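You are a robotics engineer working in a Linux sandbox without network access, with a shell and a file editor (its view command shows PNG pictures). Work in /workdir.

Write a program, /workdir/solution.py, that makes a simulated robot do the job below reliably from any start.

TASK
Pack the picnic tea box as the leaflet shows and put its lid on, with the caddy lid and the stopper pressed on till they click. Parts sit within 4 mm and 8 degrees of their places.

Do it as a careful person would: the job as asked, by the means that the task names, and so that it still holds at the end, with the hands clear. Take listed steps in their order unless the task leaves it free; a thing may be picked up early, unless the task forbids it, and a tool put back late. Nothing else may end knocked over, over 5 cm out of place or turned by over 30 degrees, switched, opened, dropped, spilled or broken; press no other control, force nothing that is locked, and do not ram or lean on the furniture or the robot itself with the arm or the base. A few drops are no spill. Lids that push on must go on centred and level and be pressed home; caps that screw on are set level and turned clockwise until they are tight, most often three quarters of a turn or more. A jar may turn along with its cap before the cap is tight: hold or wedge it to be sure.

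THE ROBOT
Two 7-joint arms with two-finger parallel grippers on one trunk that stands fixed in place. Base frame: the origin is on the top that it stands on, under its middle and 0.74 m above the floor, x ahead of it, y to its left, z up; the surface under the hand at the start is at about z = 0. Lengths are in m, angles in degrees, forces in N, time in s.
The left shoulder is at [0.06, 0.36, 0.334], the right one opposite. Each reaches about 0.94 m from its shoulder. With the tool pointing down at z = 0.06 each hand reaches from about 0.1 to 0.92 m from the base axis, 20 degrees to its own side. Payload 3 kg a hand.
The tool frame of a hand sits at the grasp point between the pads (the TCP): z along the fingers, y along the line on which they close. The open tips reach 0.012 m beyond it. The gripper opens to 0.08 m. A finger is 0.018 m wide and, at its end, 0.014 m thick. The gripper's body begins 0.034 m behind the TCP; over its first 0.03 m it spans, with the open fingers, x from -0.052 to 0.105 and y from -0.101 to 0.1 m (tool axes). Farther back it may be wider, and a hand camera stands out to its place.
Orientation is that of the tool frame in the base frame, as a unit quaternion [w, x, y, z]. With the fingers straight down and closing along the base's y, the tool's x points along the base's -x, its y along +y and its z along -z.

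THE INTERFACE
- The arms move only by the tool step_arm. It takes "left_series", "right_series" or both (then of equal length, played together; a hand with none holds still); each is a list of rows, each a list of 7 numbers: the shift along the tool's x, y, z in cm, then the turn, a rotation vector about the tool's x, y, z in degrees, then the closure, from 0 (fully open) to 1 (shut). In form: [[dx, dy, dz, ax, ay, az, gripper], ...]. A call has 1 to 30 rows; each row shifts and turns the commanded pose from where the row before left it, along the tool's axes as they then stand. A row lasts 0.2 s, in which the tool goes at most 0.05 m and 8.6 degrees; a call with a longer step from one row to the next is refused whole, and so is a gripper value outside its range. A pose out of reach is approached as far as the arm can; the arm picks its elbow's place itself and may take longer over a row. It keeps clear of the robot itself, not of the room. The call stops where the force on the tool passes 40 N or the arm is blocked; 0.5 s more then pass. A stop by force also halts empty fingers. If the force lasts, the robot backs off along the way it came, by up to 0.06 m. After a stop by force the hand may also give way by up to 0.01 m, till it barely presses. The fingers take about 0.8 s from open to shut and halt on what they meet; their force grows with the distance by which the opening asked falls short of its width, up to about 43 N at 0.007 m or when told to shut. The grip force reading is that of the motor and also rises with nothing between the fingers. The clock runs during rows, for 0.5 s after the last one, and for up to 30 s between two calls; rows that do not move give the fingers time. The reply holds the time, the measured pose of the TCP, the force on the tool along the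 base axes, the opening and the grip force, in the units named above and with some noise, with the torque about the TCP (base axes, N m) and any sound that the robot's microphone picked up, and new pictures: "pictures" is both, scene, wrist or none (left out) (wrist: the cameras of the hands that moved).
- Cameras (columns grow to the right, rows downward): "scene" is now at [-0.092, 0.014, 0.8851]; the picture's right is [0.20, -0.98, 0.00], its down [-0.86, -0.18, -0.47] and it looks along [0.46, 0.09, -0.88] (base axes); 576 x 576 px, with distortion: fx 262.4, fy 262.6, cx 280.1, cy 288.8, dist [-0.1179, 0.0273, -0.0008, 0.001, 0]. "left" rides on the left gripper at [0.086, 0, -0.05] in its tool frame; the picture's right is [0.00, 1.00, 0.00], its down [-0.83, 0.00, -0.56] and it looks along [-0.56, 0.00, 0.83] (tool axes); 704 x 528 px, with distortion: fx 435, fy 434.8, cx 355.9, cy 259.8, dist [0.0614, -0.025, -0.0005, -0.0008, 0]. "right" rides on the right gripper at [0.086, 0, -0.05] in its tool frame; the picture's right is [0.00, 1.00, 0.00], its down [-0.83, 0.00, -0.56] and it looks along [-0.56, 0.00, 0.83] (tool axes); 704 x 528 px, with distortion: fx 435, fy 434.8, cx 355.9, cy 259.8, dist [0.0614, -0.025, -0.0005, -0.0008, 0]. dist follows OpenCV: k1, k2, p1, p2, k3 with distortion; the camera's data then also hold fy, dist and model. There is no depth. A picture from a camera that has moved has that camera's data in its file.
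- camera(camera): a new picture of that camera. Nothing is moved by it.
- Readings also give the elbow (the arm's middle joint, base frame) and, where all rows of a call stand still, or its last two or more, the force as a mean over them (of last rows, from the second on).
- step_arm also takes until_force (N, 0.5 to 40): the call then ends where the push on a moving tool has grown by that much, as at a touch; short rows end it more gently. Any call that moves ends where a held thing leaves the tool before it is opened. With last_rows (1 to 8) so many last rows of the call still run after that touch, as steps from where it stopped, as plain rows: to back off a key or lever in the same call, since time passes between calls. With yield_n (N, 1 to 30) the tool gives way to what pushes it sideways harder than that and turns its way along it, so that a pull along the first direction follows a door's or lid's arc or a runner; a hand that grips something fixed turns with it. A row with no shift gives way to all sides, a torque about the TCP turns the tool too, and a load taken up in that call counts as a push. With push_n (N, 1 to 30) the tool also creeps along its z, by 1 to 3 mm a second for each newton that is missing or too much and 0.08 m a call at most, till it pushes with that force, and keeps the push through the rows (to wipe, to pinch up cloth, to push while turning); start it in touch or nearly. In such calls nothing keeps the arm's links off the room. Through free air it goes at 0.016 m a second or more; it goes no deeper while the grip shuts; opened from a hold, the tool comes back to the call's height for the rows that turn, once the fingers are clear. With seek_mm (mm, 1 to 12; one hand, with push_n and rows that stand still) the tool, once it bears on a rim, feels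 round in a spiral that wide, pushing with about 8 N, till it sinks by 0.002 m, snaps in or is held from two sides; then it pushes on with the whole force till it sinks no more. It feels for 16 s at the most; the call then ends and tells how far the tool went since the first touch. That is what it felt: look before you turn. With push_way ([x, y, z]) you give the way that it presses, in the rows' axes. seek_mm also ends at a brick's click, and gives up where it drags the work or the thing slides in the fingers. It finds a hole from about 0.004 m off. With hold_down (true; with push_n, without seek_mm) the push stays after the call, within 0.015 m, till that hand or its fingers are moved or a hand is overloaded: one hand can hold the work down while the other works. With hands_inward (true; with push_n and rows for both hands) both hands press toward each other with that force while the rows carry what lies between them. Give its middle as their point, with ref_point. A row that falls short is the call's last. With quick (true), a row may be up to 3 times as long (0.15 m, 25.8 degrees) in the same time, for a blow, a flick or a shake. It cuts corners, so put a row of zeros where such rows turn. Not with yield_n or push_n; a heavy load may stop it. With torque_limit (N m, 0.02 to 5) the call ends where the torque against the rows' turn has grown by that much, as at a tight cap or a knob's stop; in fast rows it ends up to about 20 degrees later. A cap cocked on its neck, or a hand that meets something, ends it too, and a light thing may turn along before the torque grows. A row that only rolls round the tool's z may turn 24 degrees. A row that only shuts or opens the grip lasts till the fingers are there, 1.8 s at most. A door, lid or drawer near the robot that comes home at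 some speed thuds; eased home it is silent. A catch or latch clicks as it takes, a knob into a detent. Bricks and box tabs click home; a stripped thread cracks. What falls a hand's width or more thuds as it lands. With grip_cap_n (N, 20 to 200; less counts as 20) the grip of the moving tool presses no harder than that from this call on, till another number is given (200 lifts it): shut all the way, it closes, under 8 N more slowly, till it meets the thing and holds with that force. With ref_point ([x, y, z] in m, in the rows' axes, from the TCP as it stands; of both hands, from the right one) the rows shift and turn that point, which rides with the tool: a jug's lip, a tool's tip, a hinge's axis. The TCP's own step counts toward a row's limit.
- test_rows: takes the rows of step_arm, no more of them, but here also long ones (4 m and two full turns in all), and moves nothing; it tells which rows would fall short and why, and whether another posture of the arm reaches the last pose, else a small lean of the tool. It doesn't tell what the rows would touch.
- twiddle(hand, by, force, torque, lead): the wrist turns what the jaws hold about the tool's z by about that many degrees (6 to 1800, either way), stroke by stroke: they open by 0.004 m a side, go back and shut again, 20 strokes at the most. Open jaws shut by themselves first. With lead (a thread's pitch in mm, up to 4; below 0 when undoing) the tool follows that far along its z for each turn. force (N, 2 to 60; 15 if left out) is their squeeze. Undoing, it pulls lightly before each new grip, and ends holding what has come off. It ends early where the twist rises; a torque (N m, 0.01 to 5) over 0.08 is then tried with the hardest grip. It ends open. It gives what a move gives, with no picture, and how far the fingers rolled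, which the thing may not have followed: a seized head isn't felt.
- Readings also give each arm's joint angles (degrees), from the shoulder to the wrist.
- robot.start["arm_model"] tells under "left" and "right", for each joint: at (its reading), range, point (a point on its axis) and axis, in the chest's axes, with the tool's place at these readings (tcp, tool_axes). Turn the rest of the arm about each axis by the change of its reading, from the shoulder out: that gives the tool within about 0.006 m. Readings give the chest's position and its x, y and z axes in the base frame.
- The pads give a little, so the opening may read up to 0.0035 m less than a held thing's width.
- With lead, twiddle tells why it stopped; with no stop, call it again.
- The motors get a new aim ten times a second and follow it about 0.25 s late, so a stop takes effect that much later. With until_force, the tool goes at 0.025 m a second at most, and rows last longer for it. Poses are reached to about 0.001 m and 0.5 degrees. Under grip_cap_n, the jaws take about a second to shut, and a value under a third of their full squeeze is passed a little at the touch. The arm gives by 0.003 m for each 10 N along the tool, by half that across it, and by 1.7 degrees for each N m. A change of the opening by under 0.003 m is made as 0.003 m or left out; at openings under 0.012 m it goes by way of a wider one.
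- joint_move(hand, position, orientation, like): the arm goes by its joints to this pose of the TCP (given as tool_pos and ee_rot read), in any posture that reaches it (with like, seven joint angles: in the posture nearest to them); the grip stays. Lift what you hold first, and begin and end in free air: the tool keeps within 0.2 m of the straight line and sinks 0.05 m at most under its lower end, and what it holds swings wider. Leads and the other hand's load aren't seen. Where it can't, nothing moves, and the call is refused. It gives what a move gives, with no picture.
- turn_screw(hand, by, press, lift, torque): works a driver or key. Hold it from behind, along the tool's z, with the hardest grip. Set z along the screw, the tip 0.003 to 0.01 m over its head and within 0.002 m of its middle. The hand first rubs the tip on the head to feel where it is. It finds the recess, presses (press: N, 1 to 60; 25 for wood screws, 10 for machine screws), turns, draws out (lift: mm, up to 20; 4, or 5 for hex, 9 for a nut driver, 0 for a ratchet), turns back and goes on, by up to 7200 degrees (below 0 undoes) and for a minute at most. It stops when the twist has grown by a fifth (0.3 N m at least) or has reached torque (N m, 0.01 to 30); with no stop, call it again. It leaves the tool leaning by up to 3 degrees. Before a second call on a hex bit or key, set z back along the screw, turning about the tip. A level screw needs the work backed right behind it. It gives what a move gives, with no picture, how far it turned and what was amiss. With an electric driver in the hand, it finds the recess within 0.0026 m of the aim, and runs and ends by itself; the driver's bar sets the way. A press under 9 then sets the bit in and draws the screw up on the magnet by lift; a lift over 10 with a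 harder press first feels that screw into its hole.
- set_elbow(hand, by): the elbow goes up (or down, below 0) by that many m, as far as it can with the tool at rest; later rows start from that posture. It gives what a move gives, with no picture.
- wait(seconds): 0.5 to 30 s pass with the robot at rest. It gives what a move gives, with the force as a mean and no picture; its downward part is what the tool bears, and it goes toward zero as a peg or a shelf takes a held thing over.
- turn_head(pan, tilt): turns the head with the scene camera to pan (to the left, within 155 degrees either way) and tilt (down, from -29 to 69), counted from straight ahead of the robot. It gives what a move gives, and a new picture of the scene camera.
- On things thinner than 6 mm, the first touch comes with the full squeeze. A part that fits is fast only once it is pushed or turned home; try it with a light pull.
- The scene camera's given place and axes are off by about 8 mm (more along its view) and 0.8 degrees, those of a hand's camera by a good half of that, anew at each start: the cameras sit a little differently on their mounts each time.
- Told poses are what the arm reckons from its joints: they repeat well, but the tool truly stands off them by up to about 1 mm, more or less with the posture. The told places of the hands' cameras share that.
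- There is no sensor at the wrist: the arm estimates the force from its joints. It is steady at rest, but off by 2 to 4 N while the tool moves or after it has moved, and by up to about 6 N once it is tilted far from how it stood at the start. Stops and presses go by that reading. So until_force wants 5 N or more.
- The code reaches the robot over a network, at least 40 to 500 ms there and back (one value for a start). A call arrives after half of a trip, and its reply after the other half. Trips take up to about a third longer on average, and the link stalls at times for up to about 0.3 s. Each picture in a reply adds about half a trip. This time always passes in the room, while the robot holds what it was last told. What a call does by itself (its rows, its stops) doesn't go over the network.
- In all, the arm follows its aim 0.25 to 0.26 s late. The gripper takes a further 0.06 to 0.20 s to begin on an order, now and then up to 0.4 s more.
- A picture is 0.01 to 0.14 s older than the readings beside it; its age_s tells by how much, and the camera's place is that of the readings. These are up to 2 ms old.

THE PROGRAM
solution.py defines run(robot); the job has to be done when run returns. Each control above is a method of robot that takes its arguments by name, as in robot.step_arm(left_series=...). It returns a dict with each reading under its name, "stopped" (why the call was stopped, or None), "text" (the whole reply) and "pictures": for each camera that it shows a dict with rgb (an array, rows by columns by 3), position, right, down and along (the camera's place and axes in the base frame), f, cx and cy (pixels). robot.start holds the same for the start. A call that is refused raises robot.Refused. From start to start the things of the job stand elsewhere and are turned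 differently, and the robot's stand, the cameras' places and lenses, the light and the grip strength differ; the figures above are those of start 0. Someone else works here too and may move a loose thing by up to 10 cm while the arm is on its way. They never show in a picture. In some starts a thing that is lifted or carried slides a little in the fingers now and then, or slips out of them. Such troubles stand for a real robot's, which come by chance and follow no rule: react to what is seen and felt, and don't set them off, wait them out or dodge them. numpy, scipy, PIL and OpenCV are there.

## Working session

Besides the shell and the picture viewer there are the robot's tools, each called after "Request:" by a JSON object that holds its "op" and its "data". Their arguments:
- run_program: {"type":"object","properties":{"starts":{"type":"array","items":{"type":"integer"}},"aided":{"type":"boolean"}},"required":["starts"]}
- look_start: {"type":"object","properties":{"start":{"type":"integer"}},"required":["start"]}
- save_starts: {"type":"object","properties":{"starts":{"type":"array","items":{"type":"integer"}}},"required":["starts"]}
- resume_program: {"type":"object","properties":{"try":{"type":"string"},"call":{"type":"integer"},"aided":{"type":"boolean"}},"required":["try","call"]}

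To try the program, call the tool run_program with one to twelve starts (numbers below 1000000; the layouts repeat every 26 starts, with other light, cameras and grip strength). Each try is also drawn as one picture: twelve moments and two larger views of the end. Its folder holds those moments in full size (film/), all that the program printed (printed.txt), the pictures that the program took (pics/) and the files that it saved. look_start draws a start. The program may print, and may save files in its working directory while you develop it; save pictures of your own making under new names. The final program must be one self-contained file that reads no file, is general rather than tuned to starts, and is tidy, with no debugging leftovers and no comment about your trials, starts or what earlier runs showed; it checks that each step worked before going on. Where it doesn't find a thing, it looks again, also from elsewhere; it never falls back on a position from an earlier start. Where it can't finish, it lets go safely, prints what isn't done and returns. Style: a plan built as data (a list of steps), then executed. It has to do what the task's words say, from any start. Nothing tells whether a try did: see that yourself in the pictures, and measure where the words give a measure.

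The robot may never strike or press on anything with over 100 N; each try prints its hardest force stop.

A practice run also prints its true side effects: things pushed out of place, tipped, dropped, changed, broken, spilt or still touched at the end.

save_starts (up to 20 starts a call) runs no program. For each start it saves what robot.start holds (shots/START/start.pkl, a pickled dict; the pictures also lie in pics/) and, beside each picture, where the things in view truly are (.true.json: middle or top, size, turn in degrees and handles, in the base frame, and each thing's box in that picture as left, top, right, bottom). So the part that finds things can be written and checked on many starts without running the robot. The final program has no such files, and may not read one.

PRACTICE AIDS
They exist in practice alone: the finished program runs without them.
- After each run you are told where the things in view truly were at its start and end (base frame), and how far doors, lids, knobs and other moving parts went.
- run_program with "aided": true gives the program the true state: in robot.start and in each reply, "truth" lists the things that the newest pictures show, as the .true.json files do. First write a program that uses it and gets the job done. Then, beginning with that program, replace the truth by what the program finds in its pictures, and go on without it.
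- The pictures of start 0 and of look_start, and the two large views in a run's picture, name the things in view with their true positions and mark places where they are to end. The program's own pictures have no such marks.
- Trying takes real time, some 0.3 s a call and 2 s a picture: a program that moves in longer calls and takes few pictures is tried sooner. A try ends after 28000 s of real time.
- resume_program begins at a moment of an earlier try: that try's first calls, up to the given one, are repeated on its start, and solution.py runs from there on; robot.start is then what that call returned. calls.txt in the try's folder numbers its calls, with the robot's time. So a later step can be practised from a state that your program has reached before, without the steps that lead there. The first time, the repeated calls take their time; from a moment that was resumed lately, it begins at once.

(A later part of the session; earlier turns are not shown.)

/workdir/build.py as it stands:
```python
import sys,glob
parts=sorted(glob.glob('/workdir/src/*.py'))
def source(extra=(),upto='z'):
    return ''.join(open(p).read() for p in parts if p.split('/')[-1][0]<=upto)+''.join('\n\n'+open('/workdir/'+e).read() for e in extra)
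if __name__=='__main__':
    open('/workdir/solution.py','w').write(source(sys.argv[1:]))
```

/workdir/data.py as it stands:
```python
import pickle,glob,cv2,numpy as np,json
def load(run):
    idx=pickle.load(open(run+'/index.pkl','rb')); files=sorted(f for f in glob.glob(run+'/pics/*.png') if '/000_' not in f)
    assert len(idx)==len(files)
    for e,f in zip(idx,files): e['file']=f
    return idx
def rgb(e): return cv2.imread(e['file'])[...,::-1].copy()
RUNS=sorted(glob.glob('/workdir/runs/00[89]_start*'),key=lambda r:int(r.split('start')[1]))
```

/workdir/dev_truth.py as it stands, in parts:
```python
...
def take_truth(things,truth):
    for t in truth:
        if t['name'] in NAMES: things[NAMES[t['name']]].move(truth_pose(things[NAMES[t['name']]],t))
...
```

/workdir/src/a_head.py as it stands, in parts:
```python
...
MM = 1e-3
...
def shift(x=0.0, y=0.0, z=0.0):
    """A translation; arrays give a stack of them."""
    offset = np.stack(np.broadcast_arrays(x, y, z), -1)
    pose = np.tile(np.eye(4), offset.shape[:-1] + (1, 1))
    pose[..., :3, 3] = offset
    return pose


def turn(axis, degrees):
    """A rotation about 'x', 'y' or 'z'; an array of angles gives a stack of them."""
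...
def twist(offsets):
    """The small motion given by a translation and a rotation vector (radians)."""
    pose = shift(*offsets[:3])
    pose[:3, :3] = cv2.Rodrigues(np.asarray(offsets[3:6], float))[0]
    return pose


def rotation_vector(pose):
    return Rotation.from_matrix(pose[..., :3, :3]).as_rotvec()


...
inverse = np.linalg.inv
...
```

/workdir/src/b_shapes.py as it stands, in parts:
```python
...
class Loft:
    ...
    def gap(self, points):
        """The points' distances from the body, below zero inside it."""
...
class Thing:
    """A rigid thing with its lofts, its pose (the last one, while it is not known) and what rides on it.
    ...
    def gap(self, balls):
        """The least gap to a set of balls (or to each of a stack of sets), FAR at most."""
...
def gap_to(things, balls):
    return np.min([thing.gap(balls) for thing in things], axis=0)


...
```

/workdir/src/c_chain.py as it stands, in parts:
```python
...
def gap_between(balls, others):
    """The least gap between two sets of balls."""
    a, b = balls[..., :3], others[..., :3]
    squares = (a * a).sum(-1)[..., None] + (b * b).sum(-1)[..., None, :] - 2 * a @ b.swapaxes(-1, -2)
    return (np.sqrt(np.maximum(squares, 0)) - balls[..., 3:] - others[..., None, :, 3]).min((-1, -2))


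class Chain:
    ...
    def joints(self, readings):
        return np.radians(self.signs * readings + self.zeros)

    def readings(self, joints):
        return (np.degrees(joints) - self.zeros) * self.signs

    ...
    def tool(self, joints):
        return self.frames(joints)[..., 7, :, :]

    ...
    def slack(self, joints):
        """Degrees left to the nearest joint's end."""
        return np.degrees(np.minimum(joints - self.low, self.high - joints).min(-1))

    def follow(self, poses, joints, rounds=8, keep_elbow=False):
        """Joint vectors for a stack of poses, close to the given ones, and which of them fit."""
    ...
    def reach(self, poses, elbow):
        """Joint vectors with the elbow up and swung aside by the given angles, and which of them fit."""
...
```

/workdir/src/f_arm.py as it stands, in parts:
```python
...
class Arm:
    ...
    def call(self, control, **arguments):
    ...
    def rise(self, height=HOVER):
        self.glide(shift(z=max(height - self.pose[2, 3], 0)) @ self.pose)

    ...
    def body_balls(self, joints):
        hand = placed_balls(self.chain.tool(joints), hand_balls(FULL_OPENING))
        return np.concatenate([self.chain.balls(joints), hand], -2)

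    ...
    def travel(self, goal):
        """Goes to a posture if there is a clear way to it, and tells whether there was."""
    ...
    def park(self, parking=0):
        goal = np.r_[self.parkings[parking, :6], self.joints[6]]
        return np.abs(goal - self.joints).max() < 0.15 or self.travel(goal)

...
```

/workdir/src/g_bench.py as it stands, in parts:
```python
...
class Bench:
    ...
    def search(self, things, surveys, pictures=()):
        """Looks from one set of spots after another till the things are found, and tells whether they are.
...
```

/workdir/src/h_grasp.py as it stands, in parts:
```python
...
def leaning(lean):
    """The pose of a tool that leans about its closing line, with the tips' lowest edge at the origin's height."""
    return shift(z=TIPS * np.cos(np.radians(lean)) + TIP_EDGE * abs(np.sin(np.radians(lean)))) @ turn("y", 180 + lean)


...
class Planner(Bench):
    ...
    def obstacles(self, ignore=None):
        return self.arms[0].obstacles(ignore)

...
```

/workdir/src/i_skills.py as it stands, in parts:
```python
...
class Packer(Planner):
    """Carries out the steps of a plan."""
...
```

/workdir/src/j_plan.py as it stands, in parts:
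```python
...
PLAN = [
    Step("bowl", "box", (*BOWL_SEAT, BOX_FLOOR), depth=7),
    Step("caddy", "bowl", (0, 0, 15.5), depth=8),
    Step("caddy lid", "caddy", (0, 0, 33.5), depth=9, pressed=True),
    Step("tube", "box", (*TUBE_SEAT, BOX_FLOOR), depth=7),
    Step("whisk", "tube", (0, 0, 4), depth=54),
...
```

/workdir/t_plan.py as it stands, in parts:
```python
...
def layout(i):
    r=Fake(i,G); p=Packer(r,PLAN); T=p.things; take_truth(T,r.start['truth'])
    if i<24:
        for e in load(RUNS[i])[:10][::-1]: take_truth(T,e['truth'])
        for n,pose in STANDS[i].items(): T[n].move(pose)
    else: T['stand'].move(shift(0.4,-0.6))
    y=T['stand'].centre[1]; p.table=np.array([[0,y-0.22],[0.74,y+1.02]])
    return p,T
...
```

```bash
cd /workdir; cat tmp/fa.txt tmp/fb.txt | sort -n | sed 's/\/[01] / /g' | cut -c1-260; for s in 19 21; do echo "#### $s"; grep -n "STEP" runs/015_start$s/log.txt | head -1 | cut -d: -f1 | xargs -I{} awk 'NR>={} && NR<{}+32' runs/015_start$s/log.txt | cut -c1-170; done
```

```text
 0 L1.35 B1.61/ 5 L1.71 lid1.74 tra1.66 bow1.47 sco1.76 sta1.78/-1 cad1.58 cad1.76 fla1.43 whi1.44 tub1.38 sto1.49/2 FALSE tube1.00[597 296] scoop c1.13[ 634 -145] 390
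 1 L1.78 B1.64/ 5 L1.69 lid1.62/5 tra1.40/4 bow1.44 sco1.65 sta1.79/-1 cad1.72/2 cad1.56 fla1.44 whi1.18 tub1.39/2 sto1.49 FALSE tube0.95[ 312 -570] scoop c1.08[ 345 -777] 395
 2 L1.52 B1.65/ 2 L1.72 lid1.88 tra1.71 bow1.50 sco1.35 sta1.77/-1 cad1.75 cad1.63 fla1.57 whi1.15 tub1.58 sto1.79 FALSE scoop c1.06[623 325] 744
 3 L1.15 B1.50/ 7 L1.52 lid1.82 tra1.62 bow1.40 sco1.72 sta1.82/-1 cad1.79/2 cad1.32 fla1.42 whi1.46 tub1.53 sto1.77 FALSE whisk0.86[ 377 -442] scoop c1.07[ 347 -777] 745
 4 L1.37 B1.67/ 3 L1.74 lid1.80 tra1.71 bow1.35 sco1.71 sta1.76/-1 cad1.79 cad1.70 fla1.44 whi1.34/2 tub1.67 sto1.76 FALSE 275
 5 L1.26 B1.59/ 4 L1.71 lid1.55 tra1.60 bow1.37 sco1.67 sta1.79/-1 cad1.81 cad1.60 fla1.68 whi1.41 tub1.25 sto1.61 FALSE tube1.05[ 325 -290] stopper1.19[ 679 -506] 272
 6 L1.19 B1.59/ 6 L1.87 lid1.81 tra1.56 bow1.44 sco1.82 sta1.75/-1 cad1.56 cad1.44 fla1.66 whi1.37 tub1.36 sto1.70 FALSE tube0.83[ 352 -362] stopper1.28[647 716] scoop c0.81[360 112] 357
 7 L1.49 B1.70/10 L1.87 lid1.58 tra1.69 bow1.54 sco1.23 sta1.78/-1 cad1.77 cad1.57 fla1.74 whi1.44 tub1.59 sto1.53 FALSE stopper1.22[665 -52] scoop c0.97[318 166] 352
 8 L1.43 B1.57/ 6 L1.51 lid1.68/5 tra1.62/5 bow1.43/2 sco1.79/5 sta1.59/-1 cad1.50 cad1.57/2 fla1.29 whi1.20/4 tub1.35/5 sto1.36 FALSE stopper1.17[684 694] scoop c1.20[669 708] 270
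 9 L1.38 B1.56/ 4 L1.75 lid1.65 tra1.58/2 bow1.46 sco1.68/2 sta1.81/-1 cad1.67/2 cad1.63 fla1.67 whi1.47 tub1.14/2 sto1.73/2 FALSE flask0.83[ 617 -342] tube0.87[ 294 -186] scoop c0.94[ 351 -770] 290
10 L1.45 B1.64/ 3 L1.72 lid1.58 tra1.68 bow1.54 sco1.52/2 sta1.76/-1 cad1.72/2 cad1.55/2 fla1.44/2 whi1.41 tub1.61 sto1.62/2 FALSE tube0.83[546  99] stopper0.99[674  17] scoop c1.06[624  10] 241
11 L1.21 B1.50/ 4 L1.72 lid1.71 tra1.72 bow1.39/2 sco1.58 sta1.80/-1 cad1.71/2 cad1.69/2 fla1.56/2 whi1.20/2 tub1.27 sto1.55 FALSE scoop c1.02[ 352 -774] 247
12 L1.28 B1.71/ 8 L1.84 lid1.66 tra1.39 bow1.39 sco1.61 sta1.78/-1 cad1.85 cad1.61 fla1.56 whi1.43 tub0.97 sto1.78 FALSE stopper1.41[683 159] 172
13 L1.51 B1.69/ 3 L1.88 lid1.64 tra1.65 bow1.50 sco1.69 sta1.78/-1 cad1.73 cad1.63 fla1.45 whi1.39 tub1.57 sto1.72 FALSE tube1.00[ 539 -235] scoop c0.83[636 -42] 175
14 L1.37 B1.66/ 3 L1.73 lid1.60 tra1.66 bow1.55 sco1.56/2 sta1.78/-1 cad1.69 cad1.52 fla1.36 whi1.48 tub1.72 sto1.57 FALSE stopper0.98[676 -66] 171
15 L1.37 B1.64/ 5 L1.69 lid1.69 tra1.64 bow1.41 sco1.70 sta1.80/-1 cad1.73 cad1.65 fla1.70 whi1.41 tub1.76 sto1.70 FALSE flask0.84[ 607 -353] stopper0.91[ 606 -362] scoop c1.10[ 347 -774] 173
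16 L1.51 B1.51/ 7 L1.56 lid1.76/4 tra1.61/4 bow1.33 sco1.56/2 sta1.52/-1 cad1.54 cad1.45/2 fla1.37 whi1.20 tub1.15 sto1.54 FALSE stopper1.02[527 715] 167
17 L1.43 B1.57/ 7 L1.88 lid1.73 tra1.50 bow1.44 sco1.71 sta1.78/-1 cad1.64 cad1.40 fla1.37 whi1.35 tub1.06 sto1.77 FALSE scoop c0.89[ 629 -120] 180
18 L1.64 B1.51/ 3 L1.70 lid1.77 tra1.60 bow1.33 sco1.66 sta1.70/-1 cad1.64 cad1.59 fla1.68/2 whi1.40 tub1.57 sto1.73/2 FALSE stopper0.93[ 577 -179] scoop c1.03[ 628 -180] 164
19 L1.38 B1.72/ 1 L1.78 lid1.84 tra1.66 bow1.52 sco1.58 sta1.77/-1 cad1.71 cad1.54 fla1.20/2 whi1.40 tub1.53 sto1.67 FALSE tube0.96[ 166 -493] stopper1.10[ 646 -358] scoop c1.16[ 685 -353] 147
#### 19
=== STEP bowl 45 112s
   plan bowl left lean 2 to 2 score 10.2 (0.0, 0.0)  2s
46 145s join r 0  p [ 438.9 -594.9  294.5] F [ 1.7 -0.1 -1.5] w 80.1 g 0   
47 147s join r 0  p [  18.5 -835.8  345.5] F [ 0.8  0.2 -1.6] w 80.1 g 0   
48 150s join r 0  p [-406.6 -547.9  398.8] F [ 0.  -0.5 -3.1] w 80.1 g 0   
!!! SETBACK Setback('the left arm found no clear way')
=== STEP bowl 48 150s
   plan bowl left lean 2 to 2 score 9.9 (0.0, 0.0)  2s
49 154s join l 0  p [-226.7  775.2  394.9] F [-0.3  0.   1. ] w 80.1 g 0   
50 158s join l 0  p [324.6 790.3 394.6] F [-0.6  0.1  0.2] w 80.1 g 0   
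51 160s join l 0  p [559.2 289.7 395.1] F [-0.3  2.  -0.1] w 80.1 g 0   
52 163s join l 0  p [ 195.4 -125.   394.7] F [-0.4  0.5 -0.8] w 80.1 g 0   
53 joint_move REFUSED it found no way there; nothing moved [ 260.8 -366.7  320. ] [  74.3   40.2   -0.    61.6    1.1   76.5 -120.9]
!!! SETBACK Setback('the left arm refused a move: it found no way there; nothing moved')
=== STEP bowl 53 163s
   plan bowl left lean 2 to 2 score 10.0 (0.0, 0.0)  2s
54 169s join l 0  p [559.2 291.  396.1] F [-0.2  0.1  1.3] w 80.1 g 0   
55 173s join l 0  p [323.9 789.1 397.4] F [0.4 0.5 0.6] w 80.1 g 0   
56 175s join l 0  p [-227.7  771.5  398.4] F [ 0.5  1.2 -0.1] w 80.1 g 0   
!!! SETBACK Setback('the left arm found no clear way')
=== STEP bowl 56 175s
   plan bowl left lean 2 to 2 score 9.6 (0.0, 0.0)  2s
!!! SETBACK Setback('the left arm found no clear way')
=== STEP bowl 56 175s
   plan bowl left lean 2 to 2 score 9.4 (0.0, 0.0)  2s
!!! SETBACK Setback('the left arm found no clear way')
=== STEP bowl 56 175s
   plan bowl left lean 2 to 2 score 10.2 (0.0, 0.0)  3s
!!! SETBACK Setback('the left arm found no clear way')
=== STEP bowl 56 175s
   plan bowl left lean 2 to 2 score 10.2 (0.0, 0.0)  2s
!!! SETBACK Setback('the left arm found no clear way')
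#### 21
=== STEP bowl 44 111s
   plan bowl left lean 10 to 10 score 8.7 (0.0, 0.0)  5s
45 144s join r 0  p [ 395.9 -563.9  295.8] F [ 1.3  3.8 -1.9] w 79.9 g 0   
46 147s join r 0  p [  24.2 -809.9  345.2] F [ 0.4  0.9 -0.3] w 79.9 g 0   
47 149s join r 0  p [-406.9 -548.3  398.9] F [0.4 0.5 0.6] w 79.9 g 0   
!!! SETBACK Setback('the left arm found no clear way')
=== STEP bowl 47 149s
   plan bowl left lean 10 to 10 score 8.4 (0.0, 0.0)  4s
!!! SETBACK Setback('the left arm found no clear way')
=== STEP bowl 47 149s
   plan bowl left lean 10 to 10 score 8.1 (0.0, 0.0)  4s
!!! SETBACK Setback('the left arm found no clear way')
=== STEP bowl 47 149s
   plan bowl left lean 10 to 10 score 7.8 (0.0, 0.0)  5s
!!! SETBACK Setback('the left arm found no clear way')
=== STEP bowl 47 149s
   plan bowl left lean 10 to 10 score 7.1 (0.0, 0.0)  3s
!!! SETBACK Setback('the left arm found no clear way')
=== STEP bowl 47 149s
   plan bowl left lean 2 to 2 score 10.1 (0.0, 0.0)  2s
!!! SETBACK Setback('the left arm found no clear way')
=== STEP bowl 47 149s
   plan bowl left lean 2 to 2 score 10.1 (0.0, 0.0)  2s
!!! SETBACK Setback('the left arm found no clear way')
=== STEP bowl 47 149s
   plan bowl left lean 2 to 2 score 9.9 (0.0, 0.0)  3s
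48 180s join l 0  p [-224.3  775.5  394.5] F [-1.8 -0.1  0. ] w 79.9 g 0   
49 183s join l 0  p [333.5 784.1 394.1] F [-0.9  1.5  1.6] w 79.9 g 0   
50 186s join l 0  p [557.2 275.1 394.6] F [-0.3 -0.5 -0.7] w 79.9 g 0   
51 189s join l 0  p [ 174.2 -130.5  394.5] F [-0.1  0.7 -2.7] w 79.9 g 0   
52 joint_move REFUSED it found no way there; nothing moved [ 233.1 -388.6  320. ] [  76.9   44.9   -0.    53.6    0.5   79.5 -103.2]
!!! SETBACK Setback('the left arm refused a move: it found no way there; nothing moved')
```

```bash
cd /workdir && for s in 15 18; do echo "#### $s"; grep -B1 "REFUSED" runs/015_start$s/log.txt | grep -v "^--" | sed 's/it found no way there; nothing moved//; s/F \[.*//' | cut -c1-150; done; echo "### 15"; grep -A12 "STEP tube" runs/015_start15/log.txt | head -30 | cut -c1-130
```

```text
#### 15
129 308s join l 0  p [ 265.8 -306.   345.6] 
130 joint_move REFUSED  [ 295.9 -404.9  200. ] [ 72.9  63.7  -0.   37.4  -0.   78.9 -47.1]
139 345s join l 0  p [ 242.6 -278.7  392.3] 
140 joint_move REFUSED  [ 271.7 -380.7  320. ] [ 74.1  49.   -0.   46.1   0.   84.9 -75.9]
   plan tube left lean 0 to 0 score 10.6 (0.0, 0.0)  3s
141 joint_move REFUSED  [ 295.9 -404.9  200. ] [ 72.9  63.7  -0.   37.4  -0.   78.9 -47.1]
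150 392s join l 0  p [ 242.6 -279.   392. ] 
151 joint_move REFUSED  [ 271.7 -380.7  320. ] [ 74.1  49.   -0.   46.1   0.   84.9 -75.9]
   plan tube left lean 0 to 0 score 10.4 (0.0, 0.0)  3s
152 joint_move REFUSED  [ 271.7 -411.4  200. ] [  74.7   63.2   -0.    38.3   -0.    78.5 -135.3]
163 415s step l 7  p [ 295.5 -387.6  199.3] 
164 joint_move REFUSED  [-228.8 -772.3  398.7] [-125.   -10.     0.   120.     0.    70.    14.8]
   plan tube left lean 0 to 0 score 10.2 (0.0, 0.0)  3s
172 joint_move REFUSED  [ 264.8 -404.8  200. ] [  75.    58.1   -0.    47.5   -0.    74.4 -165. ]
183 451s step l 7  p [ 297.9 -390.6  200.1] 
184 joint_move REFUSED  [-228.8 -772.3  398.7] [-125.   -10.     0.   120.     0.    70.    14.8]
191 467s step l 7  p [ 297.2 -392.1  200.2] 
192 joint_move REFUSED  [-228.8 -772.3  398.7] [-125.   -10.     0.   120.     0.    70.    14.8]
#### 18
140 344s join l 0  p [ 379.7 -117.8  231.9] 
141 joint_move REFUSED  [ 233.7 -347.5  200. ] [ 74.   40.   -0.   79.5  11.4  61.1 -96.6]
152 362s step l 6  p [ 234.1 -345.4  200.1] 
153 joint_move REFUSED  [-228.9 -772.4  398.6] [-125.   -10.     0.   120.     0.    70.    91.6]
171 396s step l 6  p [ 234.7 -346.   200.5] 
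172 joint_move REFUSED  [-228.9 -772.4  398.6] [-125.   -10.     0.   120.     0.    70.    91.6]
190 430s step l 6  p [ 234.4 -345.4  199.7] 
191 joint_move REFUSED  [-228.9 -772.4  398.6] [-125.   -10.     0.   120.     0.    70.    91.6]
209 462s step l 6  p [ 236.  -346.3  200.9] 
210 joint_move REFUSED  [-228.9 -772.4  398.6] [-125.   -10.     0.   120.     0.    70.    91.6]
   plan whisk left lean 0 to 0 score 10.2 (0.0, 0.0)  1s
218 joint_move REFUSED  [ 235.6 -346.8  200. ] [ 76.   39.7  -0.   79.8  -0.   60.5 -74. ]
   plan whisk left lean 0 to 0 score 10.1 (0.0, 0.0)  1s
219 joint_move REFUSED  [ 235.6 -346.8  200. ] [  76.    39.7   -0.    79.8   -0.    60.5 -104. ]
   plan whisk left lean 0 to 0 score 10.0 (0.0, 0.0)  1s
220 joint_move REFUSED  [ 235.6 -346.8  200. ] [  76.    39.7   -0.    79.8   -0.    60.5 -134. ]
### 15
=== STEP tube 122 286s
   plan tube left lean 0 to 0 score 10.4 (0.0, 0.0)  2s
123 291s join r 0  p [ 415.7 -555.2  263.3] F [-0.5 -0.8  1.9] w 57.0 g 0   
124 294s join r 0  p [  33.3 -820.1  329.7] F [-1.3 -0.3  2.6] w 57.0 g 0   
125 296s join r 0  p [-406.5 -548.3  399.2] F [0.2 1.1 0.8] w 57.0 g 0   
126 300s join l 0  p [317.9 792.3 396.7] F [0.4 0.3 0. ] w 19.7 g 0   
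127 303s join l 0  p [560.2 299.6 396.4] F [1.1 1.4 0.8] w 19.7 g 0   
128 306s join l 0  p [ 209.  -121.8  394.8] F [ 2.1 -0.1 -0.8] w 19.7 g 0   
129 308s join l 0  p [ 265.8 -306.   345.6] F [ 1.3  0.  -0.5] w 19.7 g 0   
130 joint_move REFUSED it found no way there; nothing moved [ 295.9 -404.9  200. ] [ 72.9  63.7  -0.   37.4  -0.   78.9 -47.1]
!!! SETBACK Setback('the left arm refused a move: it found no way there; nothing moved')
=== STEP tube 130 308s
   plan tube left lean 0 to 0 score 10.5 (0.0, 0.0)  2s
131 313s join l 0  p [ 207.7 -121.3  395.1] F [ 1.4 -1.3 -0.9] w 19.7 g 0   
132 316s join l 0  p [560.9 299.5 395.9] F [ 1.8 -0.1 -0.7] w 19.7 g 0   
133 319s join l 0  p [319.2 792.6 396.8] F [ 1.9 -1.4 -1. ] w 19.7 g 0   
134 321s join l 0  p [-229.4  772.4  398.1] F [ 1.6 -0.2 -1.2] w 19.7 g 0   
!!! SETBACK Setback('the left arm found no clear way')
=== STEP tube 134 321s
   plan tube left lean 0 to 0 score 10.3 (0.0, 0.0)  3s
!!! SETBACK Setback('the left arm found no clear way')
=== STEP tube 134 321s
   plan tube left lean 0 to 0 score 10.3 (0.0, 0.0)  3s
!!! SETBACK Setback('the left arm found no clear way')
=== STEP tube 134 321s
   plan tube left lean 0 to 0 score 10.3 (0.0, 0.0)  2s
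135 334s join l 0  p [-227.4  773.7  395.1] F [ 0.   0.1 -1. ] w 19.7 g 0   
136 337s join l 0  p [322.6 790.3 394.8] F [0.4 0.7 1. ] w 19.7 g 0   
137 341s join l 0  p [559.1 292.6 394.7] F [ 1.4  0.1 -0.3] w 19.7 g 0   
138 343s join l 0  p [ 198.5 -124.7  394.6] F [ 2.1  0.  -0.6] w 19.7 g 0   
```

```bash
cd /workdir && grep -n "STEP\|plan \|SETBACK\|accept\|release\|refit" runs/015_start1/log.txt | sed -n 16,62p | cut -c1-150; echo; grep -n "STEP\|plan \|SETBACK\|release" runs/015_start2/log.txt | sed -n '/STEP lid/,$p' | cut -c1-120 | head -32; grep "accept flask\|accept caddy lid" runs/015_start23/log.txt runs/015_start14/log.txt| head -8; grep -c . runs/015_start20/log.txt
```

```text
53:   plan bowl left lean 2 to 2 score 10.6 (0.0, 0.0)  2s
62:   refit bowl True 0.93/160 mv [0.1 2. ] err [-0.3  2.3  0.3] tilt 0.0/0
72:   refit box True 0.72/474 mv [-1.2  0.3] err [-1.1  0.8  0. ] tilt 0.0/0 dyaw 0.1
84:   release bowl z 13.2 in box [-39.1  -0.8  13.2]
90:   refit box True 0.80/453 mv [-0.6 -0.1] err [-0.7  0.7  0. ] tilt 0.0/0 dyaw 0.5
92:=== STEP caddy 76 244s
93:   plan caddy right lean 0 to 0 score 9.7 (0.0, 0.0)  1s
101:   refit caddy True 0.93/173 mv [0.9 0.4] err [ 0.1 -0.2  0. ] tilt 0.0/0
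109:!!! SETBACK Lost('the caddy slipped out of the fingers')
115:   accept caddy 1.53 err [ 0.3 -1.5  0.2] tilt 90.0/90
118:   accept caddy 1.35 err [ 1.2 -1.6  0.2] tilt 90.0/90
119:=== STEP caddy 100 295s
120:   plan caddy None 3s
121:   plan caddy right lean 60 to 30 score 6.5 (22, 0.0)  4s
125:   refit caddy True 0.73/90 mv [-0.3  0.2] err [ 0.9 -1.4  0.2] tilt 90.0/90
142:   release caddy z 0.9 in box [-456.9  -18.2    0.9]
146:=== STEP caddy 122 356s
147:   plan caddy left lean 0 to 0 score 9.4 (0.0, 0.0)  1s
157:   refit caddy True 0.89/169 mv [-0.4  0.5] err [-1.4  0.5  0. ] tilt 0.0/0
166:!!! SETBACK Lost('the caddy slipped out of the fingers')
170:   accept caddy 0.45 err [-213.4 -334.2    1.2] tilt 90.0/180
185:   accept caddy 0.55 err [-23.2 -17.5   1.2] tilt 90.0/180
204:   accept caddy 1.55 err [-2.1 -1.   0. ] tilt 180.0/180
210:   accept caddy 1.76 err [-2.1 -0.8  0. ] tilt 180.0/180
211:=== STEP caddy 192 538s
212:   plan caddy None 3s
213:   plan caddy None 4s
214:   plan caddy left lean 30 to 60 score 8.6 (22, 0.0)  4s
219:   refit caddy True 0.87/86 mv [ 0.2 -0.1] err [-1.9 -0.9  0. ] tilt 180.0/180
227:!!! SETBACK Setback('the caddy cannot be put down as it is held')
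234:   release caddy z 44.7 in box [-457.6  -18.8   44.7]
238:=== STEP caddy 212 599s
239:   plan caddy None 5s
240:   plan caddy None 4s
241:   plan caddy left lean 30 to 60 score 8.7 (22, 0.0)  4s
246:   refit caddy True 0.93/88 mv [-1.4  0.4] err [-0.4  0.4  0. ] tilt 180.0/180
255:   refit caddy True 0.95/87 mv [-0.1 -0.3] err [-0.5  0.1  0. ] tilt 180.0/180
261:!!! SETBACK Setback('the caddy cannot be put down as it is held')
268:   release caddy z 44.2 in box [-457.5  -19.2   44.2]
272:=== STEP caddy 239 669s
273:   plan caddy None 5s
274:   plan caddy None 5s
275:   plan caddy left lean 30 to 60 score 8.7 (22, 0.0)  5s
280:   refit caddy True 0.95/80 mv [-0.4  1. ] err [-1.4 -0.   0. ] tilt 180.0/180
289:   refit caddy False 0.00/80 mv [0. 0.] err [ 26.6 -49.    0. ] tilt 180.0/180
290:!!! SETBACK Lost('the caddy is not where it was')
293:   accept caddy 1.75 err [-4.1  1.4  0. ] tilt 180.0/180

447:=== STEP lid 368 736s
448:   plan lid right lean 24 to 24 score 9.4 (0, 0.0)  5s
461:!!! SETBACK Setback('the right arm found no clear way')
462:=== STEP lid 381 773s
463:   plan lid left lean 30 to 30 score 9.0 (0, 0.0)  5s
480:!!! SETBACK Setback('the left arm found no clear way')
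481:!!! SETBACK Setback('the left arm found no clear way')
482:!!! SETBACK Setback('the left arm found no clear way')
483:!!! SETBACK Setback('the left arm found no clear way')
484:!!! SETBACK Setback('the left arm found no clear way')
485:!!! SETBACK Setback('the left arm found no clear way')
486:!!! SETBACK Setback('the left arm found no clear way')
487:!!! SETBACK Setback('the left arm found no clear way')
488:!!! SETBACK Setback('the lid cannot be put down as it is held')
489:!!! SETBACK Setback('the lid cannot be put down as it is held')
490:!!! SETBACK Setback('the lid cannot be put down as it is held')
491:!!! SETBACK Setback('the lid cannot be put down as it is held')
492:!!! SETBACK Setback('the lid cannot be put down as it is held')
497:   release lid z 0.1 in box [-297.2  -82.4    0.1]
runs/015_start23/log.txt:   accept caddy lid 1.54 err [0.  0.1 0.4] tilt 0.0/0 (old)
runs/015_start23/log.txt:   accept flask 1.29 err [-0.9 -0.   0.1] tilt 0.0/0 (old)
runs/015_start23/log.txt:   accept flask 1.58 err [-1.6 -1.   0.1] tilt 0.0/0
runs/015_start23/log.txt:   accept flask 1.57 err [-1.4 -1.2  0.1] tilt 0.0/0
runs/015_start23/log.txt:   accept flask 1.57 err [-1.5 -1.2  0.1] tilt 0.0/0
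runs/015_start23/log.txt:   accept flask 1.56 err [-1.4 -1.1  0.1] tilt 0.0/0
runs/015_start23/log.txt:   accept flask 1.56 err [-1.4 -1.1  0.1] tilt 0.0/0
runs/015_start23/log.txt:   accept flask 1.57 err [-1.5 -1.2  0.1] tilt 0.0/0
473
```

```bash
cd /workdir && cat > dev_probe.py <<'EOF'
def run(robot):
    p=Packer(robot,PLAN); out=[]; Thing.FAR=0.2
    take_truth(p.things,robot.start['truth'])
    rng=np.random.default_rng(int(abs(p.box.pose[0,3]*1e5)))
    for a in p.arms: a.rise(0.42)
    fix=[t for t in p.arms[0].scene if t.name in('mast','pole','foot')]
    def jm(arm,q):
        pose=arm.chain.tool(q)
        try:
            r=arm.call(robot.joint_move,hand=arm.name,position=pose[:3,3].tolist(),orientation=np.roll(Rotation.from_matrix(pose[:3,:3]).as_quat(),1).tolist(),like=arm.chain.readings(q).tolist())
            return r['stopped'] or ''
        except Setback as e: return str(e)
    def tr(arm,poses):
        ways=inverse(np.array([arm.pose,*poses[:-1]]))@poses
        rows=np.column_stack([100*ways[:,:3,3],np.degrees(rotation_vector(ways)),np.zeros(len(poses))])
        try: return robot.test_rows(**{arm.name+'_series':rows.tolist()})['text']
        except robot.Refused as e: return 'REFUSED '+str(e)
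    def near(arm,q):
        b=arm.body_balls(q); hand=b[27:]; far=b[23:]
        return min(gap_between(b,arm.other.body_balls(arm.other.joints)),gap_to(fix,b[13:]),gap_between(far,b[:9])+0.03)
    t0=time.time()
    for arm in p.arms:
        arm.other.park(int(rng.integers(2))); n=0
        for _ in range(600):
            if n>=22 or time.time()-t0>900: break
            kind=rng.choice(['other','other','pole','own','own'])
            c={'other':arm.other.chain.shoulder[:2],'pole':np.array([-0.09,0]),'own':arm.chain.shoulder[:2]}[kind]
            ang=rng.uniform(-70,70) if kind!='other' else arm.chain.side*rng.uniform(-10,90)
            d=np.array([np.cos(np.radians(ang)),np.sin(np.radians(ang)),0]); z=rng.uniform(0.2,0.33)
            lean=rng.choice([0,0,20,-20,45,-45]) if kind!='own' else rng.choice([30,45,60]); yaw=rng.uniform(0,360) if kind!='own' else ang+rng.uniform(-30,30)
            R=turn('z',yaw)@leaning(lean)
            line=np.array([shift(*(np.r_[c,z]+d*r))@R for r in np.arange(0.38,0.0,-0.01)])
            q,f=arm.chain.reach(line[:1],np.radians([rng.choice([0,0,35,-35])]))
            if not f[0] or arm.chain.slack(q[0])<5: continue
            Q=[]
            for pose in line:
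                q,f=arm.chain.follow(pose[None],q)
                if not f[0] or arm.chain.slack(q[0])<2 or q[0,3]>-0.6: break
                Q.append(q[0])
            G=np.array([near(arm,q) for q in Q])
            if len(Q)<5 or G[0]<0.11 or (kind!='own' and G.min()>0.02): continue
            if min(gap_to([t for t in arm.obstacles() if t not in fix],arm.body_balls(q)[9:]) for q in Q)<0.03: continue
            k0=max(np.argmax(G<0.11)-1,0) if G.min()<0.11 else len(Q)-1
            try:
                if not arm.travel(Q[0]): continue
            except Setback as e:
                out.append(dict(kind='travel',text=str(e))); continue
            n+=1
            if kind=='own':
                low=np.array([shift(*(np.r_[c,rng.choice([0.003,0.04])]+d*r))@R for r in np.linspace(0.28,0.08,29)]); low[:,2,3]=low[0,2,3]
                out.append(dict(kind='low',hand=arm.name,q=arm.joints,other=arm.other.joints,start=arm.pose,poses=low,text=tr(arm,low)))
            last=None
            for k in range(k0,len(Q)):
                if G[k]<0.0: text='ran out'; break
                text=jm(arm,Q[k])
                if text: break
                last=arm.joints
            rest=np.array([shift(*-d*0.005*(j+1))@arm.pose for j in range(25)])
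            e=dict(kind=kind,hand=arm.name,q=last,refused=Q[k],other=arm.other.joints,text=text,start=arm.pose,poses=rest,rows=tr(arm,rest))
            e['back']=jm(arm,Q[0]); out.append(e)
        arm.park()
    pickle.dump(out,open('probe.pkl','wb')); print(len(out))
EOF
python build.py dev_truth.py dev_probe.py
```

```text
(no output)
```

Request:
{"op": "run_program", "data": {"starts": [3,9,11,19], "aided": true}}

```text
start 3: the program ran to its end; ended at 631 s after 488 calls; force stops 0; side effects: none; picture: runs/016_start3/film.png
truly, at the start (base frame, m): picnic tea box middle [0.228, -0.071, 0.046], turned 171.0 degrees; picnic tea bowl middle [0.42, -0.262, 0.029], turned -66.0 degrees; red tea caddy middle [0.481, -0.547, 0.022], turned 57.0 degrees; brown whisk tube middle [0.23, -0.282, 0.029], turned 53.0 degrees; picnic whisk middle [0.497, -0.049, 0.037], turned 173.0 degrees; blue sweet flask middle [0.232, -0.187, 0.028], turned 82.0 degrees; inner tea tray middle [0.531, 0.171, 0.019], turned 173.0 degrees; tea scoop case middle [0.256, -0.44, 0.008], turned 179.0 degrees; tea box lid middle [0.182, 0.207, 0.017], turned -170.0 degrees; straw stopper middle [0.504, -0.144, 0.009], turned -46.0 degrees; tea box leaflet middle [0.659, -0.161, 0.133], turned -89.0 degrees
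truly, at the end (base frame, m): picnic tea box middle [0.228, -0.071, 0.046], turned 171.0 degrees; picnic tea bowl middle [0.42, -0.262, 0.029], turned -66.0 degrees; red tea caddy middle [0.481, -0.547, 0.022], turned 57.0 degrees; brown whisk tube middle [0.23, -0.282, 0.029], turned 53.0 degrees; picnic whisk middle [0.497, -0.049, 0.037], turned 173.0 degrees; blue sweet flask middle [0.232, -0.187, 0.028], turned 82.0 degrees; inner tea tray middle [0.531, 0.171, 0.019], turned 173.0 degrees; tea scoop case middle [0.256, -0.44, 0.008], turned 179.0 degrees; tea box lid middle [0.182, 0.207, 0.017], turned -170.0 degrees; straw stopper middle [0.504, -0.144, 0.009], turned -46.0 degrees
55

start 9: the program ran to its end; ended at 582 s after 523 calls; force stops 0; side effects: none; picture: runs/016_start9/film.png
truly, at the start (base frame, m): picnic tea box middle [0.375, -0.066, 0.046], turned 175.0 degrees; picnic tea bowl middle [0.276, -0.239, 0.029], turned 16.0 degrees; red tea caddy middle [0.462, -0.195, 0.022], turned -67.0 degrees; brown whisk tube middle [0.532, -0.09, 0.029], turned 173.0 degrees; picnic whisk middle [0.288, -0.466, 0.037], turned -3.0 degrees; blue sweet flask middle [0.432, -0.454, 0.028], turned 6.0 degrees; inner tea tray middle [0.514, 0.217, 0.019], turned 50.0 degrees; tea scoop case middle [0.536, -0.367, 0.008], turned 106.0 degrees; tea box lid middle [0.186, 0.179, 0.017], turned 159.0 degrees; red caddy lid middle [0.312, -0.355, 0.009], turned -73.0 degrees; straw stopper middle [0.407, -0.547, 0.009], turned -33.0 degrees; tea box leaflet middle [0.689, -0.15, 0.133], turned -90.0 degrees
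truly, at the end (base frame, m): picnic tea box middle [0.375, -0.066, 0.046], turned 175.0 degrees; picnic tea bowl middle [0.276, -0.239, 0.029], turned 16.0 degrees; red tea caddy middle [0.462, -0.195, 0.022], turned -67.0 degrees; brown whisk tube middle [0.532, -0.09, 0.029], turned 173.0 degrees; picnic whisk middle [0.288, -0.466, 0.037], turned -3.0 degrees; blue sweet flask middle [0.432, -0.454, 0.028], turned 6.0 degrees; inner tea tray middle [0.514, 0.217, 0.019], turned 50.0 degrees; tea scoop case middle [0.536, -0.367, 0.008], turned 106.0 degrees; tea box lid middle [0.186, 0.179, 0.017], turned 159.0 degrees; red caddy lid middle [0.312, -0.355, 0.009], turned -73.0 degrees; straw stopper middle [0.407, -0.547, 0.009], turned -33.0 degrees
57

start 11: the program ran to its end; ended at 600 s after 525 calls; force stops 0; side effects: none; picture: runs/016_start11/film.png
truly, at the start (base frame, m): picnic tea box middle [0.361, -0.127, 0.046], turned -105.0 degrees; picnic tea bowl middle [0.195, -0.166, 0.029], turned 91.0 degrees; red tea caddy middle [0.371, -0.347, 0.022], turned -144.0 degrees; brown whisk tube middle [0.501, 0.018, 0.029], turned -17.0 degrees; blue sweet flask middle [0.364, -0.619, 0.028], turned -154.0 degrees; inner tea tray middle [0.521, 0.217, 0.019], turned 96.0 degrees; tea scoop case middle [0.268, -0.343, 0.008], turned 85.0 degrees; tea box lid middle [0.21, 0.174, 0.017], turned -148.0 degrees; red caddy lid middle [0.532, -0.467, 0.009], turned 158.0 degrees; straw stopper middle [0.284, -0.538, 0.009], turned -143.0 degrees; tea box leaflet middle [0.689, -0.15, 0.133], turned -90.0 degrees
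truly, at the end (base frame, m): picnic tea box middle [0.361, -0.127, 0.046], turned -105.0 degrees; picnic tea bowl middle [0.195, -0.166, 0.029], turned 91.0 degrees; red tea caddy middle [0.371, -0.347, 0.022], turned -144.0 degrees; brown whisk tube middle [0.501, 0.018, 0.029], turned -17.0 degrees; blue sweet flask middle [0.364, -0.619, 0.028], turned -154.0 degrees; inner tea tray middle [0.521, 0.217, 0.019], turned 96.0 degrees; tea scoop case middle [0.268, -0.343, 0.008], turned 85.0 degrees; tea box lid middle [0.21, 0.174, 0.017], turned -148.0 degrees; red caddy lid middle [0.532, -0.467, 0.009], turned 158.0 degrees; straw stopper middle [0.284, -0.538, 0.009], turned -143.0 degrees
57

start 19: the program ran to its end; ended at 593 s after 555 calls; force stops 0; side effects: none; picture: runs/016_start19/film.png
truly, at the start (base frame, m): picnic tea box middle [0.401, -0.104, 0.046], turned -1.0 degrees; picnic tea bowl middle [0.248, -0.413, 0.029], turned -133.0 degrees; red tea caddy middle [0.455, -0.243, 0.022], turned -57.0 degrees; brown whisk tube middle [0.345, -0.268, 0.029], turned 78.0 degrees; picnic whisk middle [0.418, -0.612, 0.037], turned 42.0 degrees; inner tea tray middle [0.52, 0.273, 0.019], turned -67.0 degrees; tea scoop case middle [0.486, -0.448, 0.008], turned -31.0 degrees; tea box lid middle [0.269, 0.197, 0.017], turned -173.0 degrees; red caddy lid middle [0.156, -0.129, 0.009], turned -105.0 degrees; straw stopper middle [0.481, -0.546, 0.009], turned 147.0 degrees; tea box leaflet middle [0.689, -0.15, 0.133], turned -90.0 degrees
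truly, at the end (base frame, m): picnic tea box middle [0.401, -0.104, 0.046], turned -1.0 degrees; picnic tea bowl middle [0.248, -0.413, 0.029], turned -133.0 degrees; red tea caddy middle [0.455, -0.243, 0.022], turned -57.0 degrees; brown whisk tube middle [0.345, -0.268, 0.029], turned 78.0 degrees; picnic whisk middle [0.418, -0.612, 0.037], turned 42.0 degrees; inner tea tray middle [0.52, 0.273, 0.019], turned -67.0 degrees; tea scoop case middle [0.486, -0.448, 0.008], turned -31.0 degrees; tea box lid middle [0.269, 0.197, 0.017], turned -173.0 degrees; red caddy lid middle [0.156, -0.129, 0.009], turned -105.0 degrees; straw stopper middle [0.481, -0.546, 0.009], turned 147.0 degrees
59
```

```bash
cd /workdir; cat > t_tmp.py <<'EOF'
from t_plan import *
import collections,re,glob
R=sum((pickle.load(open(f,'rb')) for f in glob.glob('runs/016_*/probe.pkl')),[])
p,T=layout(14); A={a.name:a for a in p.arms}; Thing.FAR=0.3
F={t.name+str(int(np.sign(t.pose[1,3]))):t for t in p.arms[0].scene if t.name in('mast','pole','foot')}
for t in F.values(): t.berth=0
print(collections.Counter((r['kind'],re.sub(r'[\d.]+','#',r['text'])[:60],r.get('back','')[:40]) for r in R if r['kind']!='low').most_common(12))
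def gaps(arm,q,other):
    b=arm.body_balls(q); ob=arm.other.body_balls(other); s=int(arm.chain.side)
    def pair(a,c,o=0):
        d=np.linalg.norm(a[:,None,:3]-c[None,:,:3],axis=2)-a[:,3:]-c[None,:,3]; i,j=np.unravel_index(d.argmin(),d.shape); return round(d.min()*1000),int(i+o),int(j)
    def th(t,o=9):
        g=t.gap(b[o:,None]); return round(g.min()*1000),int(g.argmin()+o)
    return dict(other=pair(b,ob),self=pair(b[23:],b[:9],23),pole=th(F['pole0']),mast=th(F['mast0']),own=th(F['foot%d'%s],13),ofoot=th(F['foot%d'%-s]))
def least(g): return sorted(g.items(),key=lambda kv:kv[1][0])
def follow(arm,q,start,pose):
    q=q[None]; way=inverse(start)@pose; off=np.r_[way[:3,3],rotation_vector(way)]
    for s in np.linspace(0.1,1,10): q,f=arm.chain.follow((start@twist(off*s))[None],q)
    return q[0]
J=collections.defaultdict(list); S=collections.defaultdict(list)
for r in R:
    if r['kind']=='travel': continue
    arm=A[r['hand']]
    if r['kind']!='low':
        g=least(gaps(arm,r['refused'],r['other']))[0]
        J[g[0],'refused' if 'refused' in r['text'] else 'ok'].append(g[1][:2])
    text=r['text'] if r['kind']=='low' else r['rows']; m=re.search(r'\(row (\d+): ([^;]*);',text)
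    if m and int(m.group(1))>1 and 'meet' in m.group(2) and r['q'] is not None:
        k=int(m.group(1))-1; q=follow(arm,r['q'],r['start'],r['poses'][k]); g=least(gaps(arm,q,r['other']))[0]
        S[r['kind']=='low',m.group(2)[-14:],g[0]].append(g[1][:2])
for k in sorted(J): print('JOINT',k,' '.join('%d:%d'%v for v in sorted(J[k])))
for k in sorted(S): print('ROWS',k,' '.join('%d:%d'%v for v in sorted(S[k])))
print(collections.Counter(re.sub(r'[\d.]+','#',(re.search(r'\(row (\d+): ([^;]*);',r['text']) or [0,0,'none'])[2]) for r in R if r['kind']=='low'))
EOF
OMP_NUM_THREADS=1 python t_tmp.py
```

```text
[((np.str_('own'), '', ''), 41), ((np.str_('own'), 'the left arm refused a move: it found no way there; nothing ', ''), 38), ((np.str_('own'), 'the right arm refused a move: it found no way there; nothing', ''), 16), ((np.str_('own'), 'ran out', ''), 12), ((np.str_('pole'), 'ran out', ''), 6), ((np.str_('other'), 'the left arm refused a move: it found no way there; nothing ', ''), 4), ((np.str_('other'), 'ran out', ''), 2), ((np.str_('pole'), 'the left arm refused a move: it found no way there; nothing ', ''), 1), ((np.str_('pole'), 'the right arm refused a move: it found no way there; nothing', ''), 1)]
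JOINT ('other', 'ok') -1:25 6:56
JOINT ('other', 'refused') 14:56 15:27 45:57
JOINT ('pole', 'ok') -10:79 -6:57 -6:64 -6:80 -6:80 -5:14 -5:62 -3:13 -2:14 25:11
JOINT ('pole', 'refused') 1:14 8:86 24:75
JOINT ('self', 'ok') -3:42 -2:87 1:80 3:87 4:80 5:80 5:80 5:87 6:87 8:80 9:80 10:80 10:80 11:80 11:80 11:80 11:80 11:87 12:80 13:80 13:80 13:80 13:80 13:80 15:80 15:80 15:87 16:80 17:80 17:87 19:80 19:80 20:80 21:83 23:80 23:80 24:87 25:87 26:80 27:80 28:80 31:80 32:80 33:80 36:80 38:80 38:80 42:80 51:80
JOINT ('self', 'refused') -10:42 -7:87 -6:83 -5:56 -5:88 -3:83 -3:87 -3:87 -2:83 -2:87 -2:87 1:80 1:80 1:87 1:87 1:87 2:80 2:80 3:80 4:80 5:56 5:80 5:83 5:87 6:80 6:80 6:87 6:87 6:87 7:83 8:80 8:80 8:83 9:87 9:87 10:87 12:83 13:83 13:83 13:87 14:83 14:87 15:80 15:83 16:83 16:83 16:87 17:83 19:83 19:83 19:83 22:83 24:83 24:83
ROWS (False, ' the other arm', 'other') -4:25 1:56 9:57 14:56
ROWS (False, ' the other arm', 'pole') -1:14
ROWS (False, "e robot's body", 'pole') -44:65 -39:80 -31:14 -26:57 -16:14 -16:61 -15:79 -15:80 -12:11 -9:14 8:86 9:75
ROWS (False, "e robot's body", 'self') -17:56 -17:80 -14:80 -14:83 -14:83 -14:87 -14:87 -13:42 -13:80 -12:80 -11:56 -11:80 -11:87 -11:87 -10:42 -10:80 -10:83 -10:87 -10:87 -10:87 -9:87 -8:83 -8:83 -8:87 -7:80 -7:80 -7:80 -7:83 -7:83 -6:80 -6:83 -6:87 -6:87 -6:87 -5:80 -5:80 -5:83 -5:83 -4:80 -4:80 -4:80 -4:80 -4:84 -3:80 -3:84 -3:87 -2:80 -2:80 -1:80 -1:80 -1:80 -1:80 -1:87 0:80 0:80 0:80 0:80 0:87 1:80 1:80 1:87 1:87 2:80 2:80 2:80 2:80 2:80 3:80 3:80 3:83 3:87 3:87 4:80 4:80 4:80 4:80 4:83 4:87 5:80 5:80 5:83 5:87 6:80 6:80 6:80 7:80 7:80 7:83 7:87 7:87 7:87 8:80 8:83 8:83 9:87 11:80 14:83 15:87
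ROWS (True, "e robot's body", 'ofoot') -12:82 -5:83 3:88 3:88 4:80 4:83 5:80 7:88 9:84 9:87 11:87 11:87 12:83 12:87 13:83 14:87 14:87 16:83 16:83 16:87 16:87 16:87 18:80 18:83 18:87 19:80 19:80 19:80 19:80 20:80 20:87 21:80 21:83 21:83 22:80 22:80 22:80 22:87 23:87 24:83 24:87 25:80 25:80 25:80 25:85 25:87 26:80 26:80 26:80 26:80 26:80 26:80 26:80 26:80 26:80 26:80 26:87 27:80 27:80 27:80 27:80 27:80 27:80 27:80 27:80 27:80 27:80 27:80 28:80 28:80 28:80 28:80 28:80 28:80 28:80 28:83 28:87 29:80 29:80 29:80 29:83 29:87 30:80 30:80 31:80 32:89
Counter({"the arm would meet the robot's body": 86, 'joint # at its end (# is at the shoulder)': 21})
```

```bash
cd /workdir && cat >> t_tmp.py <<'EOF'
print()
left,right=p.arms
for name,like,pk,frm in [('15',[72.9,63.7,0,37.4,0,78.9,-47.1],1,(265.8,-306,345.6)),('15',[74.1,49,0,46.1,0,84.9,-75.9],1,(242.6,-278.7,392.3)),('15',[74.7,63.2,0,38.3,0,78.5,-135.3],1,(242.6,-278.7,392.3)),('15',[75,58.1,0,47.5,0,74.4,-165],1,None),('18',[74,40,0,79.5,11.4,61.1,-96.6],1,(379.7,-117.8,231.9)),('18',[76,39.7,0,79.8,0,60.5,-74],1,None),('19',[74.3,40.2,0,61.6,1.1,76.5,-120.9],1,(195.4,-125,394.7)),('21',[76.9,44.9,0,53.6,0.5,79.5,-103.2],1,(174.2,-130.5,394.5))]:
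    q=left.chain.joints(np.array(like)); print(name,[least(gaps(left,q,right.parkings[k]))[0] for k in (0,1)],end=' ')
    if frm:
        P=left.chain.tool(q); P[:3,3]=np.array(frm)*MM; q0=follow(left,q,left.chain.tool(q),P)
        print([least(gaps(left,x,right.parkings[1]))[0][1][:2] for x in np.linspace(q0,q,6)],end='')
    print()
for r in R:
    if r['kind']=='other': print(np.degrees(r['other'][0]).round(),r['text'][:22],least(gaps(A[r['hand']],r['refused'],r['other']))[:2],(r['start'][:3,3]*1000).round())
EOF
OMP_NUM_THREADS=1 python t_tmp.py | tail -15
```

```text
15 [('other', (32, 79, 5)), ('other', (74, 57, 5))] [(52, 14), (57, 57), (63, 57), (65, 57), (67, 57), (74, 57)]
15 [('other', (40, 71, 5)), ('other', (46, 23, 9))] [(58, 77), (45, 14), (52, 14), (51, 23), (47, 23), (46, 23)]
15 [('other', (41, 77, 5)), ('other', (62, 23, 7))] [(28, 63), (44, 41), (47, 24), (49, 23), (53, 63), (62, 23)]
15 [('other', (3, 78, 5)), ('other', (32, 78, 5))] 
18 [('other', (37, 76, 5)), ('pole', (61, 14))] [(94, 14), (82, 14), (81, 14), (77, 14), (70, 14), (61, 14)]
18 [('other', (21, 77, 5)), ('other', (48, 24, 7))] 
19 [('other', (35, 75, 5)), ('other', (47, 23, 9))] [(89, 63), (51, 63), (37, 63), (47, 78), (50, 14), (47, 23)]
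21 [('other', (9, 75, 5)), ('other', (15, 23, 9))] [(79, 63), (38, 63), (27, 78), (23, 26), (20, 24), (15, 23)]
-153.0 the left arm refused a [('pole', (1, 14)), ('other', (18, 80, 4))] [ 238. -334.  260.]
-152.0 ran out [('other', (6, 56, 1)), ('own', (24, 82))] [ 200. -353.  224.]
-152.0 the left arm refused a [('other', (14, 56, 2)), ('pole', (106, 14))] [ 200. -363.  325.]
-152.0 ran out [('other', (-1, 25, 7)), ('pole', (50, 14))] [ 310. -364.  232.]
-153.0 the left arm refused a [('other', (45, 57, 6)), ('pole', (64, 14))] [ 288. -326.  322.]
-120.0 the left arm refused a [('other', (15, 27, 5)), ('pole', (58, 14))] [ 287. -403.  334.]
```

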